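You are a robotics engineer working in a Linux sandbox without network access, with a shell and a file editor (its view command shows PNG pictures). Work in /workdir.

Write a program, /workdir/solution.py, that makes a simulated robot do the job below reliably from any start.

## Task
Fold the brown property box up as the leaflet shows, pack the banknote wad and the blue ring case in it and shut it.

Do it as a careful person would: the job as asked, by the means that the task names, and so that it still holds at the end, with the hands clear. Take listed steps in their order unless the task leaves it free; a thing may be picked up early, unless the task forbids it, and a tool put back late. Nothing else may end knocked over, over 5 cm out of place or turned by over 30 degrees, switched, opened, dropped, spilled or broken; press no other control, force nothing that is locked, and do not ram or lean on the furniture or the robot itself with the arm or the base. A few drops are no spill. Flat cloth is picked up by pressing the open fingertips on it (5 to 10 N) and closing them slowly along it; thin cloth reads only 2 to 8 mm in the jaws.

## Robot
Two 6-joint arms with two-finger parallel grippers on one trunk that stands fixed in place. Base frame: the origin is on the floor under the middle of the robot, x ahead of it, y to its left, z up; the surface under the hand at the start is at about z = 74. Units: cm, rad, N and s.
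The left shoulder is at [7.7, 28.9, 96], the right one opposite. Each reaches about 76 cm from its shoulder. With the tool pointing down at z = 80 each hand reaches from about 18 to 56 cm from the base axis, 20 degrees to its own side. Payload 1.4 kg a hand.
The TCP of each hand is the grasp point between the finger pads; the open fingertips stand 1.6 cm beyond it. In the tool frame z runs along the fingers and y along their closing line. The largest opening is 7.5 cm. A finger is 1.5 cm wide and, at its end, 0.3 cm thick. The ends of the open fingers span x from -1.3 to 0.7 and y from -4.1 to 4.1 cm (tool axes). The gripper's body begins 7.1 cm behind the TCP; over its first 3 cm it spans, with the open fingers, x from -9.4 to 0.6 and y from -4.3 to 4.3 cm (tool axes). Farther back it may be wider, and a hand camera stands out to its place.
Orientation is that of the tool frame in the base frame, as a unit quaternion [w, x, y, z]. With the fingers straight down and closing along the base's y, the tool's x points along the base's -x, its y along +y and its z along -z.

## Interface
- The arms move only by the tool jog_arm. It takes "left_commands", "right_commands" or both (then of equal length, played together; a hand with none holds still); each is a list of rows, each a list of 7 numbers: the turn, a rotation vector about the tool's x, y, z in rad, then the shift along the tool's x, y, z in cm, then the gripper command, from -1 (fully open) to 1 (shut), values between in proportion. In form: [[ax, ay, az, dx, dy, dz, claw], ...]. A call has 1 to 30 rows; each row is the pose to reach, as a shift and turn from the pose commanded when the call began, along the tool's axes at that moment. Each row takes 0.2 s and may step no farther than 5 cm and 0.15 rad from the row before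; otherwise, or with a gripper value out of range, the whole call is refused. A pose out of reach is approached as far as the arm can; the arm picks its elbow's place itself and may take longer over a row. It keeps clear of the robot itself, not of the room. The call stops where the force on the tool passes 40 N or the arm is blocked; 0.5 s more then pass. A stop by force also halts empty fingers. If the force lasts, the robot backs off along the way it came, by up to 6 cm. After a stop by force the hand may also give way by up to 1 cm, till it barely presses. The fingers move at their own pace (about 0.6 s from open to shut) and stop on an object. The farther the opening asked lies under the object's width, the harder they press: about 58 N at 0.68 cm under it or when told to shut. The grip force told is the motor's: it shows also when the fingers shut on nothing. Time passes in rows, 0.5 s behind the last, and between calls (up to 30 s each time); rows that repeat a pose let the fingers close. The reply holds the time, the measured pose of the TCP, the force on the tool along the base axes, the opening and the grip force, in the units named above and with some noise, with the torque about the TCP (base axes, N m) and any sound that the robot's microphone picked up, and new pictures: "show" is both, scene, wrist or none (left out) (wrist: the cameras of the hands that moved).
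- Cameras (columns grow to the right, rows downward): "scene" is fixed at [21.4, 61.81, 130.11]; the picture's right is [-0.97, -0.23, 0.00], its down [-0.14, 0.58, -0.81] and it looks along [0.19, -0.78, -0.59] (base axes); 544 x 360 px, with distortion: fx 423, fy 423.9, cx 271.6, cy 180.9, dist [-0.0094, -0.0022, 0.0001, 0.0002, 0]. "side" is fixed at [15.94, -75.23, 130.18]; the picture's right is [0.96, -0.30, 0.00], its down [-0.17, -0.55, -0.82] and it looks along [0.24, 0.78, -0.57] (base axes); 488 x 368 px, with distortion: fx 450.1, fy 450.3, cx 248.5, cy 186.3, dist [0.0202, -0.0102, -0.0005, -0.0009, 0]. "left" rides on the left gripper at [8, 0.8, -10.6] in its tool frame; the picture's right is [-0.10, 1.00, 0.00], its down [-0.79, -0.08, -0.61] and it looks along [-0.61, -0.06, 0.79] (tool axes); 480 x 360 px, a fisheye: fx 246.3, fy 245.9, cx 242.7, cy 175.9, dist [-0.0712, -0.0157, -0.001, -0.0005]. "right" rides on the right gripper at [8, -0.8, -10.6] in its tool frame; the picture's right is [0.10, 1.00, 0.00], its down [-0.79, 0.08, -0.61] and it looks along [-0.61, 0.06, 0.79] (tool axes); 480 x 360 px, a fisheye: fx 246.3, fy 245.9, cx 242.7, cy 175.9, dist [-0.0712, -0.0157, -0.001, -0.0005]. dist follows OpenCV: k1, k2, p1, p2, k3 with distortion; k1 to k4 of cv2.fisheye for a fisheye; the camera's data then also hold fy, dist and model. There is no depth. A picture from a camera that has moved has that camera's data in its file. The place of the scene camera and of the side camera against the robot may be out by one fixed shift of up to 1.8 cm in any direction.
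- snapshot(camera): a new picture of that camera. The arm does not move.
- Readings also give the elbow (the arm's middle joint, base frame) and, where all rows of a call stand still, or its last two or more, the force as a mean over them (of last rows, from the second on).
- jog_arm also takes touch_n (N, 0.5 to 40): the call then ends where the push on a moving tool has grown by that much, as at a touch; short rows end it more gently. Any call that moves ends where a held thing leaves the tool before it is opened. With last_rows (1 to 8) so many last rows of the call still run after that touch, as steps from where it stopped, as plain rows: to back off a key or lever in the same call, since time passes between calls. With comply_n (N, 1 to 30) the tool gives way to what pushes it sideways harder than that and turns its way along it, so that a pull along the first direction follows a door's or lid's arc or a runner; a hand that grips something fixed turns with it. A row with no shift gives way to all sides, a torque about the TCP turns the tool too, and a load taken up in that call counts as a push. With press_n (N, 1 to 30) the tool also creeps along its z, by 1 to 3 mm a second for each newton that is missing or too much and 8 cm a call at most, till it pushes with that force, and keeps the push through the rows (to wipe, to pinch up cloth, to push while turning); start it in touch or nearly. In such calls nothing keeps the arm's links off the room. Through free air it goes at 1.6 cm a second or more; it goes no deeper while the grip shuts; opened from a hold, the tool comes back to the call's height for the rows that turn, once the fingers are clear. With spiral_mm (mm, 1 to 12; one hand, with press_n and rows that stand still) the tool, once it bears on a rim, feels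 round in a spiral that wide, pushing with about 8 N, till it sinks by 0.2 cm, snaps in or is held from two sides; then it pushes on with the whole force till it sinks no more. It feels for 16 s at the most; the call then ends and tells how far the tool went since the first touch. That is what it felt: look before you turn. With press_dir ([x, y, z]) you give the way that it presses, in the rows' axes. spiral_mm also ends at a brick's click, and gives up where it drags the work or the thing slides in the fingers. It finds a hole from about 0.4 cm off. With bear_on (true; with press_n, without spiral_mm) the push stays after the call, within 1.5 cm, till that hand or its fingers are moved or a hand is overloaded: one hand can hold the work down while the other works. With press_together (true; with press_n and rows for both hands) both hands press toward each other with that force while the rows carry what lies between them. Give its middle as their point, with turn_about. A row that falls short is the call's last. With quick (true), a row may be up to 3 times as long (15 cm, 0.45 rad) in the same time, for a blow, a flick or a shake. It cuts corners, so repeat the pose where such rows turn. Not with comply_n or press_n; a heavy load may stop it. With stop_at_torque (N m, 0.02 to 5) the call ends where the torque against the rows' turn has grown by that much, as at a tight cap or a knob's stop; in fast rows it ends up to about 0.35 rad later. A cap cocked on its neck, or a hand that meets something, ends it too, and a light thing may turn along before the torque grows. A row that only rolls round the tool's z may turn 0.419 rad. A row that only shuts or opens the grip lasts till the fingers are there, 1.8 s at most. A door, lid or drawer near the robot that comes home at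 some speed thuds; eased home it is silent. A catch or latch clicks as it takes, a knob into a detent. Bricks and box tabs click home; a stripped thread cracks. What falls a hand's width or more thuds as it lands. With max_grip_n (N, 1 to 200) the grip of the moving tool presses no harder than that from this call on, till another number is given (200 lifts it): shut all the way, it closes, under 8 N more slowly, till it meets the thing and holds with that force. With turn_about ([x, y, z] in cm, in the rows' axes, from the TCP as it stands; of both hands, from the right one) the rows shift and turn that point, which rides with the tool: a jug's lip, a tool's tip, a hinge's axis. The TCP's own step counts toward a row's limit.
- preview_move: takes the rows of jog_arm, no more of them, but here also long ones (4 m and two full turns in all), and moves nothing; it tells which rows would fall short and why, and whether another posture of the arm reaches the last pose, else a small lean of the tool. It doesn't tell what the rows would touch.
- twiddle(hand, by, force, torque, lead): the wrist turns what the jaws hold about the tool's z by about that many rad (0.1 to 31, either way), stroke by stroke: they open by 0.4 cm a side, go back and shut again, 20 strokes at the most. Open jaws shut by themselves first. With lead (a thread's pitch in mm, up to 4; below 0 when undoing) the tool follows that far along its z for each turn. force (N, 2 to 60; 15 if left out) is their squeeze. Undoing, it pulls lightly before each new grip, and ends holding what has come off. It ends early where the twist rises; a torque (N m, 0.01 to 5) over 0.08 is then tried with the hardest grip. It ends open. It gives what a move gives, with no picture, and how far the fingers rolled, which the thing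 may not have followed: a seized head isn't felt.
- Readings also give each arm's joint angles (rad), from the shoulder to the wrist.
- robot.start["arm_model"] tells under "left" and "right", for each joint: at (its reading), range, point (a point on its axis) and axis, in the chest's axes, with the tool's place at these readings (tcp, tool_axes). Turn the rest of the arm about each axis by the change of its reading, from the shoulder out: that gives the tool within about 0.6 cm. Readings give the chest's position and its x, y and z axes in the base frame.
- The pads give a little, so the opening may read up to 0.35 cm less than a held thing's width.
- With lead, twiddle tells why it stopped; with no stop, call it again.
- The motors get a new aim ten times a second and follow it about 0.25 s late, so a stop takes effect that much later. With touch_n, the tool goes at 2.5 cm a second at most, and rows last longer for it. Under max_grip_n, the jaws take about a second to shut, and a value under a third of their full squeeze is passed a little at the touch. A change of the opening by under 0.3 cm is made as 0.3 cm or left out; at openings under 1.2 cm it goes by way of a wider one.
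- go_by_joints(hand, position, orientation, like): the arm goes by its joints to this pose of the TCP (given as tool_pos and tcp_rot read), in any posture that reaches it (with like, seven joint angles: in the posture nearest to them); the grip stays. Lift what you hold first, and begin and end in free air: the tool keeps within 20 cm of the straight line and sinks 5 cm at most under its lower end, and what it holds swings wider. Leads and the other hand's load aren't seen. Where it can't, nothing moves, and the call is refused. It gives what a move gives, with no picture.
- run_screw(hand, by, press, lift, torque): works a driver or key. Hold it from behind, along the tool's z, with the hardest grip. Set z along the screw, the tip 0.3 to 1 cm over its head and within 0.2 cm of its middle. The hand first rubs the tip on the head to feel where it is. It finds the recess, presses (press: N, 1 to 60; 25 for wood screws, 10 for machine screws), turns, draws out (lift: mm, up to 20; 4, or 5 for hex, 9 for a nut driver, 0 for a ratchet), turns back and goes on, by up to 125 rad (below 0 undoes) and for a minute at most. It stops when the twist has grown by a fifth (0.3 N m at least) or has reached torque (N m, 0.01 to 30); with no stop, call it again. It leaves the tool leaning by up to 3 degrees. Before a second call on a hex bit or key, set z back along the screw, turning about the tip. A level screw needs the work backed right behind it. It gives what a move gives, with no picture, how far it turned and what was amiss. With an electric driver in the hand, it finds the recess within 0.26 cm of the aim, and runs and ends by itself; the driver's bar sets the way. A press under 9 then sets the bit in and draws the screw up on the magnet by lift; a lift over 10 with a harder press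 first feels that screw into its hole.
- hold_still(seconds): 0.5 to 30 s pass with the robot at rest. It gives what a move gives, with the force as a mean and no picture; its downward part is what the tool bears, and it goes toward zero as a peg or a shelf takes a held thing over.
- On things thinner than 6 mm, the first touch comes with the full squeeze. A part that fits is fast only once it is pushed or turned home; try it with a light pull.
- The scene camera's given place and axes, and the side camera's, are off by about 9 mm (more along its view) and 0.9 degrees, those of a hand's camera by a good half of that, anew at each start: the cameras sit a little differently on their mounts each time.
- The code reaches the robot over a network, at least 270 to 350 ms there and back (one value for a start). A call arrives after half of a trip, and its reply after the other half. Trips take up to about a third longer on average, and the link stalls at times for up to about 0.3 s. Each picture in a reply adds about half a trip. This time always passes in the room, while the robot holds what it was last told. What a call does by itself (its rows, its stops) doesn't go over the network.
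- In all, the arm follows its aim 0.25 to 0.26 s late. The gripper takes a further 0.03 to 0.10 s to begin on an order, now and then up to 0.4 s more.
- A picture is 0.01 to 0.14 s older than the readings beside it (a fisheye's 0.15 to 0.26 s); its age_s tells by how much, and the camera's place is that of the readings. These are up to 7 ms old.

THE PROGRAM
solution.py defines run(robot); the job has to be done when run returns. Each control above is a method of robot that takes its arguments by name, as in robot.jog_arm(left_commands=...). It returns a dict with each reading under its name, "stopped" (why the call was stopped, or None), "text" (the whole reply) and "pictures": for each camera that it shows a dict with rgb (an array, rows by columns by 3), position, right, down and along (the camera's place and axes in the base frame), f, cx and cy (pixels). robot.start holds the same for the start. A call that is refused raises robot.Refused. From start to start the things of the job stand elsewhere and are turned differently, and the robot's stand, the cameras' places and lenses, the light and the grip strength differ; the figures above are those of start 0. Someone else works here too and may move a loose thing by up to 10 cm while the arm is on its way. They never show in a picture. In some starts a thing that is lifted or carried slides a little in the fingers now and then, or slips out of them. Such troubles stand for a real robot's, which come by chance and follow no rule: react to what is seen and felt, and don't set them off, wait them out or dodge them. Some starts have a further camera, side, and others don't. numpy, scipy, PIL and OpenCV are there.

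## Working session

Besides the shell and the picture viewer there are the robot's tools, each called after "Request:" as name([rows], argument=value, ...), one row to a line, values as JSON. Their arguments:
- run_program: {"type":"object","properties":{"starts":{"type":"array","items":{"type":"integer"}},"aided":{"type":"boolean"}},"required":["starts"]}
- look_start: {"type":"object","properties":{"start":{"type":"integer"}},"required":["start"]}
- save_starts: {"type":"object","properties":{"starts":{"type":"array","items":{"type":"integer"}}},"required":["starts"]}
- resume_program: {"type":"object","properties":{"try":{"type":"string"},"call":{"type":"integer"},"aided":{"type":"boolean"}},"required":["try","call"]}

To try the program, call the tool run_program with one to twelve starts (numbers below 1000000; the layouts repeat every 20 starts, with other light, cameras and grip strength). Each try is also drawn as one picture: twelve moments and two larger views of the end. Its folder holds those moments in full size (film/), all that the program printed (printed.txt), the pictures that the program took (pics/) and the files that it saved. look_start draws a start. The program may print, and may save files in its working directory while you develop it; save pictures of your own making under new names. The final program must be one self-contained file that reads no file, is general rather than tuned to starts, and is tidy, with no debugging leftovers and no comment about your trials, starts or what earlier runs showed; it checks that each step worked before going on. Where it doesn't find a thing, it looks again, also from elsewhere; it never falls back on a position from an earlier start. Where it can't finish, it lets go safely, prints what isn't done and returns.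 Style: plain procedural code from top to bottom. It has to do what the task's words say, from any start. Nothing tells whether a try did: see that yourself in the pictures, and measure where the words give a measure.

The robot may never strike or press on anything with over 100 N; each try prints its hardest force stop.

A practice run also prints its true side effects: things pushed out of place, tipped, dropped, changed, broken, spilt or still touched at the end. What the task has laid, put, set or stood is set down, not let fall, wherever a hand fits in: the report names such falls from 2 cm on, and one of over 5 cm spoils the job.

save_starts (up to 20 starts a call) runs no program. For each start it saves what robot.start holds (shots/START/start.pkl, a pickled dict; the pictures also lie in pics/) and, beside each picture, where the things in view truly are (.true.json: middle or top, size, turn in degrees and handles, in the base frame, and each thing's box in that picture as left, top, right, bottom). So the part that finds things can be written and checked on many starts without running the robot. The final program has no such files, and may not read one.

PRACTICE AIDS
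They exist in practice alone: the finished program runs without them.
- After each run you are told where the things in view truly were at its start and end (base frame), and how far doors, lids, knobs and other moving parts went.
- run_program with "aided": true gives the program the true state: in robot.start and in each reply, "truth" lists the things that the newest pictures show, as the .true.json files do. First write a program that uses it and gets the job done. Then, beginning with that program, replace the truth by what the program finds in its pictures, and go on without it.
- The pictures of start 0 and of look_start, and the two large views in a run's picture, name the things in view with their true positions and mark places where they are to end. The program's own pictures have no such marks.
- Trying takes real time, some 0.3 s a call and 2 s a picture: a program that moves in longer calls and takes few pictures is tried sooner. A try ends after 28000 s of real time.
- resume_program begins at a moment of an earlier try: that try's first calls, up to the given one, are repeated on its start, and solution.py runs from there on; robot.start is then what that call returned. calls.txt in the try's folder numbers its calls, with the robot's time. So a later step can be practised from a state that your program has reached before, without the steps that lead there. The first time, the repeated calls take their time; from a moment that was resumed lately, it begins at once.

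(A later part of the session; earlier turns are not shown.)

```bash
cd /workdir && cat src/c_see.py
```

```text
# ---------------------------------------------------------------- the box

CARD = 0.15
DEEP, WIDE, HIGH = 4.86, 8.58, 5.0  # half depth, half width and height of the box
EAR, WING = 8.35, 7.8  # v of the creases of the ears and the lid's wings
LID = 9.47


def both_halves(half):
    return half + [(u, -v) for u, v in half[::-1] if v]


def list_panels():
    """name: (parent, point on the crease, its axis, outline), all on the flat blank."""
    panels = {
        'floor': (None, (DEEP, 0), EY, both_halves([(-DEEP, WIDE), (DEEP, WIDE)])),
        'front': ('floor', (-DEEP, 0), EY, both_halves([(-8.8, 0), (-9.1, 0.7), (-9.86, 1), (-9.86, EAR), (-DEEP, EAR)])),
        'back': ('floor', (DEEP, 0), -EY, both_halves([(DEEP, EAR), (9.86, EAR)])),
        'lid': ('back', (9.86, 0), -EY, both_halves([(9.86, WING), (19.33, WING)])),
        'tuck': ('lid', (19.33, 0), -EY, both_halves([(19.33, 7.35), (22.2, 7.35), (22.9, 7.15), (23.6, 6.5), (23.85, 5.7)]))}
    ear = [(5.1, EAR), (5.1, 12.4), (5.5, 12.8), (8.1, 12.8), (9.65, 10.2), (9.65, EAR)]
    wing = [(10.1, WING), (10.2, 8.5), (10.9, 9.75), (12.4, 11.05), (14.1, 12.0), (17.38, 12.0), (18.93, WING)]
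    for h in HANDS:
        s = SIDE[h]
        for name, parent, v, outline in [
                ('outer', 'floor', WIDE, [(-4.9, WIDE), (-4.9, 13.58), (4.9, 13.58), (4.9, WIDE)]),
                ('top', h + ' outer', 13.58, [(-4.62, 13.58), (-4.62, 14.05), (4.62, 14.05), (4.62, 13.58)]),
                ('inner', h + ' top', 14.05, [(-4.62, 14.05), (-4.33, 18.85), (4.33, 18.85), (4.62, 14.05)]),
                ('front ear', 'front', EAR, [(-u, v) for u, v in ear[::-1]]),
                ('back ear', 'back', EAR, ear),
                ('wing', 'lid', WING, wing)]:
            panels[f'{h} {name}'] = (parent, (0, s * v), s * EX, [(a, s * b) for a, b in outline[::int(s)]])
    return {name: (parent, np.r_[point, CARD], axis, np.c_[outline, np.full(len(outline), CARD / 2)])
            for name, (parent, point, axis, outline) in panels.items()}


PANELS = list_panels()


def panel_poses(fold):
    poses = {None: np.eye(4)}
    for name, (parent, point, axis, _) in PANELS.items():
        poses[name] = poses[parent] @ hinge(point, axis, np.radians(fold[name]))
    return poses


def rim(outline, spacing=0.4):
    """Points along a closed outline that runs clockwise, and the way it runs there."""
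    points, ways = [], []
    for a, b in zip(outline, np.roll(outline, -1, 0)):
        length = np.linalg.norm(b - a)
        if length > 1:
            for s in np.linspace(0.3, length - 0.3, int(length / spacing)):
                points.append(a + s * (b - a) / length)
                ways.append((b - a) / length)
    return np.array(points).reshape(-1, 3), np.array(ways).reshape(-1, 3)


def blank_rim():
    """The rim of the flat blank, where bare table lies beside it."""
    outlines = [panel[3] for panel in PANELS.values()]
    points, ways = (np.vstack(part) for part in zip(*map(rim, outlines)))
    free = [all(cv2.pointPolygonTest(o[:, :2].astype(np.float32), (u, v), False) < 0 for o in outlines)
            for u, v, _ in points + 0.5 * np.cross(EZ, ways)]
    return points[free] + CARD / 2 * EZ, ways[free]


BLANK_RIM = blank_rim()


# ---------------------------------------------------------------- pictures

def given_pose(picture):
    axes = np.array([picture['right'], picture['down'], picture['along']]).T
    return frame(Rotation.from_matrix(axes).as_matrix(), picture['position'])


def camera_pose(view, error=None, slip=None):
    name = view['name']
    slip = nudge((slip or S['slip'])[name])
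    if name not in HANDS:
        return view['given'] @ slip
    return true_pose(name, view['joints'][name], error) @ S['mount'][name] @ slip


def project(view, T, P):
    """Pixels of the points P in a camera at T; far off the picture for points it cannot see."""
    x, y, z = np.moveaxis((np.asarray(P, float) - T[:3, 3]) @ T[:3, :3], -1, 0)
    k = view['dist']
    r = np.hypot(x, y) + 1e-12
    angle = np.arctan2(r, z)
    if view['fisheye']:
        t2 = np.minimum(angle, 1.25) ** 2
        d = angle * (1 + t2 * (k[0] + t2 * (k[1] + t2 * (k[2] + t2 * k[3]))))
    else:
        d = np.tan(np.minimum(angle, 1.4))
        r2 = np.minimum(d * d, 1.0)
        d = d * (1 + r2 * (k[0] + r2 * (k[1] + r2 * k[4])))
    return np.stack([d * x / r, d * y / r], -1) * view['focal'] + view['centre']


def sample(image, pixels, order=1):
    return map_coordinates(image, [pixels[..., 1], pixels[..., 0]], order=order)


def make_view(name, picture):
    """A picture with its lens, the robot's posture, its hue (higher on card than on wood) and where that is warm."""
    rgb = cv2.GaussianBlur(np.asarray(picture['rgb'], np.float32), (0, 0), 0.7)
    red, green, blue = np.moveaxis(rgb, -1, 0)
    hue = (green - blue / 2) / (np.abs(red - blue / 2) + 3)
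    warm = (red - blue > 25) & (red - blue > 0.17 * red)
    return dict(name=name, given=given_pose(picture), fisheye=picture.get('model') == 'fisheye',
                dist=np.r_[picture.get('dist', []), np.zeros(5)], centre=np.array([picture['cx'], picture['cy']]),
                focal=np.array([picture['f'], picture.get('fy', picture['f'])]),
                joints={h: joints(h) for h in HANDS}, gaps={h: gap_of(h) for h in HANDS}, rgb=rgb, hue=hue,
                wood=np.percentile(np.r_[hue[warm & (hue > 0.4)], 0.6], 40),
                warm=cv2.erode(warm.astype(np.uint8), np.ones((3, 3))))


def look(*names):
    return [make_view(name, S['robot'].snapshot(camera=name)['pictures'][name]) for name in names]


def unhidden(view):
    """1 where neither hand nor arm can be in the picture."""
    T = camera_pose(view)
    mask = np.ones(view['hue'].shape, np.uint8)
    for h in HANDS:
        pose, points = true_pose(h, view['joints'][h]), apply(stand(h, S['error'][h]), chain(h, view['joints'][h])[2])
        pieces = [apply(pose, piece) for piece in hand_pieces(h, view['gaps'][h])]
        if h == view['name']:
            pieces = pieces[:-2]
        else:
            ball = corners(*[(-3.2, 3.2)] * 3)
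            pieces += [np.vstack([a + ball, b + ball]) for a, b in zip(points[1:4], points[2:5])]
            pieces.append(apply(pose, corners((-1, 8), (-1, 1), (-15, -12))))
        for piece in pieces:
            pixels = project(view, T, piece)
            if ((piece - T[:3, 3]) @ T[:3, 2]).min() > 0.5:
                cv2.fillConvexPoly(mask, cv2.convexHull(pixels.round().astype(np.int32)), 0)
    return cv2.erode(mask, np.ones((7, 7)))


def plan_view(view, image, origin, size, pitch, z=TABLE):
    """The image laid on a level plane; rows run along y, columns along x."""
    x, y = np.meshgrid(origin[0] + pitch * np.arange(size[0]), origin[1] + pitch * np.arange(size[1]))
    pixels = project(view, camera_pose(view), np.stack([x, y, np.full(x.shape, z)], -1))
    return cv2.remap(image.astype(np.float32), pixels.astype(np.float32), None, cv2.INTER_LINEAR)


# ---------------------------------------------------------------- the flat blank, which also calibrates the arms

AREA = ((0.0, -70.0), (200, 280), 0.5)  # origin, size and pitch of the map on which things are sought
SURVEY = [(30, 20, 5, 0), (37, 22, 30, 5), (37, 34, 25, -15), (34, 13, 20, 0)]  # x, y, pitch and yaw of the hands


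def usable(view):
    """1 where the picture may show wood or card."""
    red, _, blue = np.moveaxis(view['rgb'], -1, 0)
    return cv2.erode(((red > 35) & (red > blue + 10) | (red > 200)).astype(np.uint8), np.ones((5, 5))) * unhidden(view)


def card_map(view):
    """A map of the table whose sum over any area is the length of that area's rim at which wood gives way to card."""
    hue = plan_view(view, view['hue'], *AREA)
    valid = (plan_view(view, usable(view), *AREA) > 0.99) & (hue > 0.4)
    valid = cv2.erode(valid.astype(np.uint8), np.ones((5, 5)))
    slope = np.array(np.gradient(cv2.GaussianBlur(np.clip(hue, 0.4, 1), (0, 0), 1.5)))
    dy, dx = slope / np.hypot(np.hypot(*slope), 0.015) * valid
    return -np.gradient(dy, axis=0) - np.gradient(dx, axis=1)


def match_blank(cards, angles, near=None):
    """How well (up to 1) the blank's rim fits these maps, which may disagree a little, and at what place (x, y, degrees)."""
    (x0, y0), _, pitch = AREA
    best = (-np.inf, None)
    for angle in angles:
        shape = np.zeros((121, 121), np.float32)
        for panel in PANELS.values():
            cv2.fillPoly(shape, [((panel[3] @ turn(EZ, angle).T)[:, :2] / pitch + 60).round().astype(np.int32)], 1)
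        shape /= np.hypot(*np.gradient(shape)).sum()
        scores = [cv2.filter2D(card, -1, shape, borderType=cv2.BORDER_CONSTANT) for card in cards]
        score = np.mean([0.9 * cv2.dilate(one, np.ones((11, 11))) + 0.1 * one for one in scores], axis=0)
        y, x = np.indices(score.shape) * pitch + np.array([y0, x0])[:, None, None]
        if near is not None:
            score[np.hypot(x - near[0], y - near[1]) > 12] = -np.inf
        k = np.unravel_index(score.argmax(), score.shape)
        if score[k] > best[0]:
            best = (score[k], np.array([x[k], y[k], angle]))
    return best


def rim_edges(view, T, mask, span):
    """For the rim's points: the nearby step from card to wood, the normal in the picture, whether one is found."""
    points, ways = BLANK_RIM
    pixels = project(view, T, points)
    along = unit(project(view, T, points + 0.01 * ways) - pixels)
    normals = np.c_[along[:, 1], -along[:, 0]]
    steps = np.arange(-span - 2, span + 2.1, 0.5)
    lines = pixels[:, None] + steps[None, :, None] * normals[:, None]
    hue = sample(view['hue'], lines)
    drop = (hue[:, :-4] - hue[:, 4:]) * sample(mask, lines, 0)[:, 2:-2]
    i, k = np.arange(len(points)), drop[:, 1:-1].argmax(1) + 1
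    before, peak, after = drop[i, k - 1], drop[i, k], drop[i, k + 1]
    found = (peak > 0.03) & (before > 0) & (after > 0) & (hue[i, k + 4] > 0.35)
    shift = steps[k + 2] + 0.25 * np.clip((after - before) / (2 * peak - before - after + 1e-9), -1, 1)
    return pixels + shift[:, None] * normals, normals, found


def fit_blank(view, T, spans):
    """The camera's pose in the blank's frame, with its weights, or None where the rim is not seen well."""
    mask = usable(view)
    for span in spans:
        edges, normals, found = rim_edges(view, T, mask, span)
        if found.sum() < 60:
            return None

        def misfit(x):
            off = ((project(view, T @ nudge(x), BLANK_RIM[0][found]) - edges[found]) * normals[found]).sum(1)
            return np.r_[off, 0.1 * x]
        fit = least_squares(misfit, np.zeros(6), loss='cauchy', f_scale=span / 5, max_nfev=20)
        T = T @ nudge(fit.x)
    close = np.abs(fit.fun[:-6]) < 1.0
    if close.sum() < 60 or close.mean() < 0.7:
        return None
    spread = 1.5 * np.linalg.inv(fit.jac.T @ fit.jac) + np.diag([0.1] * 3 + [0.05] * 3) ** 2
    return T, np.linalg.cholesky(np.linalg.inv(spread)).T


def note_fingertips(view):
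    """Finds the open fingertips, dark against the brightest background that the hand's camera has had."""
    h = view['name']
    bright = S['bright'][h] = np.maximum(S['bright'].get(h, 0), view['rgb'][..., 0])
    S['tips'][h] = []
    for s in (1, -1):
        point = np.array([0.6, s * 3.9, 1.52])
        x, y = project(view, S['mount'][h], point).round().astype(int)
        patch = cv2.resize(bright[y - 28:y + 28, x - 28:x + 28], None, fx=4, fy=4, interpolation=cv2.INTER_LINEAR)
        dark, light = np.percentile(patch, [2, 70])
        count, labels = cv2.connectedComponents((patch < (dark + light) / 2).astype(np.uint8))
        rows, columns = np.nonzero(labels == np.bincount(labels[-1], minlength=2)[1:].argmax() + 1)
        if count > 1 and dark < 0.65 * light and rows.min() > 8 and np.ptp(columns[rows < rows.min() + 20]) < 48:
            apex = np.array([columns[rows < rows.min() + 6].mean(), rows.min()])
            S['tips'][h].append((point, (apex + 0.5) / 4 - 0.5 + [x - 28, y - 28]))


def calibrate():
    """Fits the arms' errors, the cameras' mounts and the blank's places to all the views of the flat blank."""
    names = list(S['slip'])
    lens = {view['name']: view for view in S['views']}
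    spread = np.concatenate([[0.5, 0.6, 0.7, 2.5, 2.5, 2.5, 0.5, 0.5, 0.3, 1, 1, 0.5]] * 2
                            + [[0.35] * 6 if name in HANDS else [0.7] * 3 + [1.2] * 3 for name in names])

    def unpack(x):
        errors, slips, places = np.split(x, [24, len(spread)])
        return dict(zip(HANDS, errors.reshape(2, 12))), dict(zip(names, slips.reshape(-1, 6))), list(places.reshape(-1, 3))

    def misfit(x):
        error, slip, places = unpack(x)
        parts = [0.7 * x[:len(spread)] / spread]
        for view in S['views']:
            D = inv(on_table(*places[view['place']]) @ view['fit']) @ camera_pose(view, error, slip)
            parts.append(view['weights'] @ np.r_[np.degrees(cv2.Rodrigues(D[:3, :3])[0][:, 0]), D[:3, 3]])
        for h in sorted(set(S['tips']) & set(lens)):
            parts += [(project(lens[h], S['mount'][h] @ nudge(slip[h]), point) - pixel) / 0.7 for point, pixel in S['tips'][h]]
        return np.concatenate(parts)
    x = np.concatenate([S['error'][h] for h in HANDS] + [S['slip'][name] for name in names] + S['places'])
    fit = least_squares(misfit, x, loss='soft_l1', f_scale=2, max_nfev=20, ftol=1e-3)
    postures = {h: posture(h, S['want'][h], joints(h))[0] for h in HANDS}
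    S['error'], S['slip'], S['places'] = unpack(fit.x)
    S['box'] = on_table(*S['places'][-1])
    for h in HANDS:
        S['want'][h] = waypoint(true_pose(h, postures[h]), S['want'][h][2])
    note('calibrate', len(S['views']), np.sqrt(np.mean(fit.fun ** 2)), S['places'][-1], {h: len(t) for h, t in S['tips'].items()})


def add_view(view, tolerance=2.0):
    """Fits the flat blank in a view and keeps the result for calibrate(). Farther off than the tolerance, it has moved."""
    place = S['places'][-1]
    spans = np.maximum(3, (1.0 if view['name'] in HANDS else 0.5) * np.array([24, 16, 10, 6, 4, 3]))
    if view['name'] in HANDS and view['gaps'][view['name']] > OPEN - 0.1:
        note_fingertips(view)
    fit = tolerance <= 2 and fit_blank(view, inv(on_table(*place)) @ camera_pose(view), spans)
    if not fit:
        rough = match_blank([card_map(view)], place[2] + np.arange(-36, 37, 3), place)[1]
        fit = fit_blank(view, inv(on_table(*rough)) @ camera_pose(view), spans)
    if not fit:
        return False
    seen = camera_pose(view) @ inv(fit[0])
    if abs(seen[2, 3] - TABLE) > 3.5:
        return False
    if np.linalg.norm(place_of(inv(seen) @ on_table(*place)) * [1, 1, 0.25]) > tolerance:
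        note('BLANK MOVED', place, place_of(seen))
        S['places'].append(place_of(seen))
        S['box'] = on_table(*place_of(seen))
    kept = {key: value for key, value in view.items() if key not in ('rgb', 'hue', 'warm')}
    S['views'].append(dict(kept, fit=fit[0], weights=fit[1], place=len(S['places']) - 1))
    return True


def survey(k):
    """Pictures of the table from all cameras, with the hands at the k-th place to look from."""
    x, y, pitch, yaw = SURVEY[k]
    points = {h: at([x, SIDE[h] * y, TABLE + 22], grip(h, 'near', 0, pitch, yaw), OPEN, base=np.eye(4)) for h in HANDS}
    if 'leaflet' in S:
        for h in HANDS:
            travel(h, points[h], rest=2)
    else:
        swing({h: [points[h]] for h in HANDS}, rest=2)
    return look(*S['slip'])


def find_blank():
    """Looks over the table from several places until the blank is found. Gives the views."""
    views = [make_view(name, picture) for name, picture in S['now']['pictures'].items()] + survey(0)
    for k in range(1, len(SURVEY)):
        views += survey(k)
        score, place = match_blank([card_map(view) for view in views], range(-180, 180, 5))
        note('blank', score, place)
        S['places'], S['views'] = [place], []
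        if score > 0.2 and sum([add_view(view, 9) for view in views]) >= 3:
            calibrate()
            return views
    raise Failed('the flat box was not found')


def study_blank(poses):
    """Views the flat blank from several poses of each hand and calibrates on them."""
    for h in HANDS:
        mirror = np.array([1, SIDE[h], 1])
        travel(OTHER[h], home(OTHER[h]))
        for p, z, x in poses:
            point = at(p * mirror, aim(z * mirror, x * mirror), OPEN, base=frame(p=S['box'][:3, 3]))
            if roomy(h, point):
                travel(h, point, rest=2)
                add_view(look(h)[0])
    calibrate()
```

```bash
cd /workdir && cat src/c_u_items.py; ls runs | tail -40; cat last.sh sum.sh; cat tr.py
```

```text
# ---------------------------------------------------------------- the things to pack, and the leaflet

WAD, CASE = 'banknote wad', 'ring case'
ITEMS = {WAD: (5.2, 6.6, 1.8), CASE: (4.6, 4.6, 2.4)}
SHAPES = {name: block_shape(*size) for name, size in ITEMS.items()}


def beside_box(view):
    """1 where the picture shows neither the robot nor the box."""
    mask = unhidden(view)
    pixels = project(view, camera_pose(view), placed(BOX, box_state()))
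    for face in BOX['faces']:
        cv2.fillConvexPoly(mask, pixels[face].round().astype(np.int32), 0)
    return mask


def map_points(mask):
    (x0, y0), _, pitch = AREA
    return np.argwhere(mask)[:, ::-1] * pitch + [x0, y0]


def coloured(view, name):
    """Where a picture has an item's colour: blue, or much paler than the wood."""
    red, green, blue = np.moveaxis(view['rgb'], -1, 0)
    bluish = blue > 1.15 * red + 5
    return bluish if name == CASE else (view['hue'] > view['wood'] + 0.13) & (green > 25) & ~bluish


def find_leaflet(views):
    """Notes the part of the table that the leaflet stands on or hides: a large white area behind the box."""
    votes = np.zeros((2,) + AREA[1][::-1], np.float32)
    for view in views:
        red, green, blue = np.moveaxis(view['rgb'], -1, 0)
        free = beside_box(view)
        white = coloured(view, WAD) & (blue > 0.75 * red) & (green > 0.8 * np.average(green, weights=view['warm'] + 1e-6))
        sheet = (plan_view(view, white * free, *AREA, TABLE + 0.5) > 0.5).astype(np.uint8)
        outlines, sheet = cv2.findContours(sheet, cv2.RETR_EXTERNAL, cv2.CHAIN_APPROX_SIMPLE)[0], 0 * sheet
        for outline in outlines:
            if cv2.contourArea(outline) * AREA[2] ** 2 > 80:
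                cv2.fillConvexPoly(sheet, cv2.convexHull(outline), 1)
        votes += [sheet, plan_view(view, view['warm'] * free, *AREA, TABLE + 0.5) * (1 - sheet)]
    points = map_points(cv2.morphologyEx((votes[0] > votes[1]).astype(np.uint8), cv2.MORPH_OPEN, np.ones((9, 9))))
    S['leaflet'] = np.vstack([points[points[:, 0] > S['box'][0, 3] + 10], [200, 0]])


def off_leaflet(P):
    return cdist(np.atleast_2d(P)[:, :2], S['leaflet']).min()


def patches(views, name):
    """Places where a patch of an item's colour and size lies on the wood, each with how clearly (up to 1)."""
    votes = np.zeros((3,) + AREA[1][::-1], np.float32)
    for view in views:
        tinted, free = coloured(view, name), beside_box(view)
        votes += [plan_view(view, image * free, *AREA, TABLE + ITEMS[name][2]) for image in (tinted, view['warm'] * ~tinted, 1)]
    radius = AREA[2] * np.hypot(*np.mgrid[-15:16, -15:16])
    disc, ring = ([cv2.filter2D(vote, -1, kernel / kernel.sum()) for vote in votes]
                  for kernel in (radius < 2.3, abs(radius - 6) < 1))
    score = disc[0] / (disc[2] + 0.3) * (ring[1] / (ring[2] + 0.1)) ** 2
    peaks = (score == cv2.dilate(score, np.ones((17, 17)))) & (score > 0.15)
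    found = sorted(zip(map_points(peaks), score[peaks]), key=lambda patch: -patch[1])
    return [(p, clear) for p, clear in found if 18 < p[0] < 72 and off_leaflet(p) > 1.5][:3]


def fit_item(views, name, near):
    """How well an item's edges and colour are seen near a point or a place (about 1 at best), and its place."""
    place, _, share = fit_shape(views, SHAPES[name], np.r_[near, 0][:3], np.array([0.8, 0.8, 90 if len(near) < 3 else 10]))
    top = apply(on_table(*place), corners(*[np.linspace(-1.8, 1.8, 5)] * 2, ITEMS[name][2:]))
    tint = max(sample(coloured(view, name) * view['free'], project(view, view['pose'], top), 0).mean() for view in views)
    note('item', name, near, place, share, tint, item_error(name, place))
    return share + 0.2 * tint, place


def find_item(name, views=()):
    """Seeks an item on the table: in the views given, then from one place after another."""
    views = [trace_edges(view) for view in views]
    for k in range(len(SURVEY) + 1):
        if k:
            views = views[-2:] + [trace_edges(view) for view in sorted(survey(k - 1), key=lambda view: view['name'] in HANDS)]
        for near, clear in patches(views, name):
            score, place = fit_item(views, name, near)
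            if score + 0.4 * clear > 1.1 - 0.02 * k:
                S['items'][name] = place
                return
    raise Failed(f'the {name} was not found')


def mouth(view):
    """1 where the picture shows the inside of the open box."""
    pixels = project(view, camera_pose(view), apply(S['box'], corners((-DEEP, DEEP), (-WING, WING), (HIGH,))))
    return cv2.fillConvexPoly(np.zeros(view['hue'].shape, np.uint8), cv2.convexHull(pixels.round().astype(np.int32)), 1)


def find_dropped(name):
    """Seeks an item that slipped from the fingers: in the box, where it may stay, and then on the table."""
    if all(map(rolled, HANDS)):
        for h in HANDS:
            travel(h, viewpoint(h, 1), rest=2)
        views = [trace_edges(view, mouth(view)) for view in look(*S['slip'])]
        score, place = max((fit_item(views, name, apply(S['box'], v * EY)[:2]) for v in (-3.5, 0, 3.5)), key=lambda fit: fit[0])
        if score > 0.85:
            S['packed'][name] = place_of(inv(S['box']) @ on_table(*place))
            return
    find_item(name)


def obstacles():
    """Points on the box as it stands."""
    poses = panel_poses(S['fold'])
    return np.vstack([apply(S['box'] @ poses[name], np.vstack([outline, rim(outline, 1.5)[0], outline.mean(0)]))
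                      for name, (_, _, _, outline) in PANELS.items()])


def surroundings():
    """Points on the items that lie on the table, and on the leaflet, which leans back."""
    foot = S['leaflet'][np.unique(S['leaflet'][:, 1], return_index=True)[1][::4]]
    return np.vstack([np.c_[foot + [0.4 * z, 0], np.full(len(foot), TABLE + z)] for z in range(0, 30, 4)]
                     + [placed(SHAPES[name], place) for name, place in S['items'].items()])


069_start5
069_start7
070_start1
071_start0
071_start12
071_start15
071_start16
071_start3
071_start4
071_start6
071_start8
072_start22
072_start25
072_start29
072_start30
072_start31
072_start34
074_start34
075_start100
075_start101
075_start103
075_start107
075_start108
075_start112
075_start115
075_start116
075_start118
075_start22
075_start25
075_start30
076_start115
076_start116
076_start118
076_start204
076_start206
076_start207
076_start213
076_start217
076_start219
076_start22
#!/bin/bash
# last.sh [width] [grep pattern]: output of all tries of the last run
D=$(ls -d /workdir/runs/* | tail -1); ln -sfn $D /workdir/L
for d in ${D%_start*}_start*; do echo "## ${d##*/}"; grep -v -e '^$' -e '== before' $d/out.txt | grep -E "${2:-.}" | cut -c1-${1:-220}; done
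#!/bin/bash
# sum.sh [runprefix]: troubles of all tries of the last run
D=$(ls -d /workdir/runs/$1* | tail -1)
for d in ${D%_start*}_start*; do echo "## ${d##*/} pry $(grep -h '\] pry' $d/out.txt | sed 's/.*\] pry \[[^]]*\] \([0-9.]*\).*/\1/' | tr '\n' ' ') seat $(grep -ho 'seated [-0-9]*' $d/out.txt | cut -c8- | tr '\n' ' ') looks $(grep -c '\] see' $d/out.txt) minq $(grep -ho 'see q[0-9.]*' $d/out.txt | sort | head -1 | cut -c6-)"
grep -h -E 'Trying|Not done|is folded|WRONG|MOVED|tight|>>|Error| < |study failed' $d/out.txt | grep -v "'heard: click'\]" | cut -c1-200; done
# tr.py run from to : per call tips in the true box frame, and folds
import sys
from dev import *
import glob
run=sorted(glob.glob(f'/workdir/runs/{sys.argv[1]}*'))[-1]
L=pickle.load(open(run+'/log.pkl','rb'))
cks=sorted((pickle.load(open(f,'rb')) for f in glob.glob(run+'/ck_*.pkl')),key=lambda c:c[0])
c0=cks[0][0];a,b=int(sys.argv[2]),int(sys.argv[3]);hs=[h for h in HANDS if len(sys.argv)<5 or h[0] in sys.argv[4]]
S.update([c for c in cks if c[0]<=a][-1][1]);old={}
for i,e in enumerate(L):
    n=c0+i+1
    if 'S' in e: S.update(pickle.loads(e['S']))
    if a<=n<=b and e['call']!='snapshot':
        S['now']=e;T={t['name']:t for t in e.get('truth') or []}
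        f={''.join(w[0] for w in k[19:].split()).upper():t['now'] for k,t in T.items() if 'moves' in t}
        bx=T.get('brown property box',{})
        print(n,*[f"{h[0]} {tip(h)} g{gap_of(h)} F{np.array(e[h+'_force'])}" for h in hs],bx.get('centre'),bx.get('yaw'),bx.get('tilt'),{k:v for k,v in f.items() if abs(v-old.get(k,0))>.5})
        old.update(f)
```

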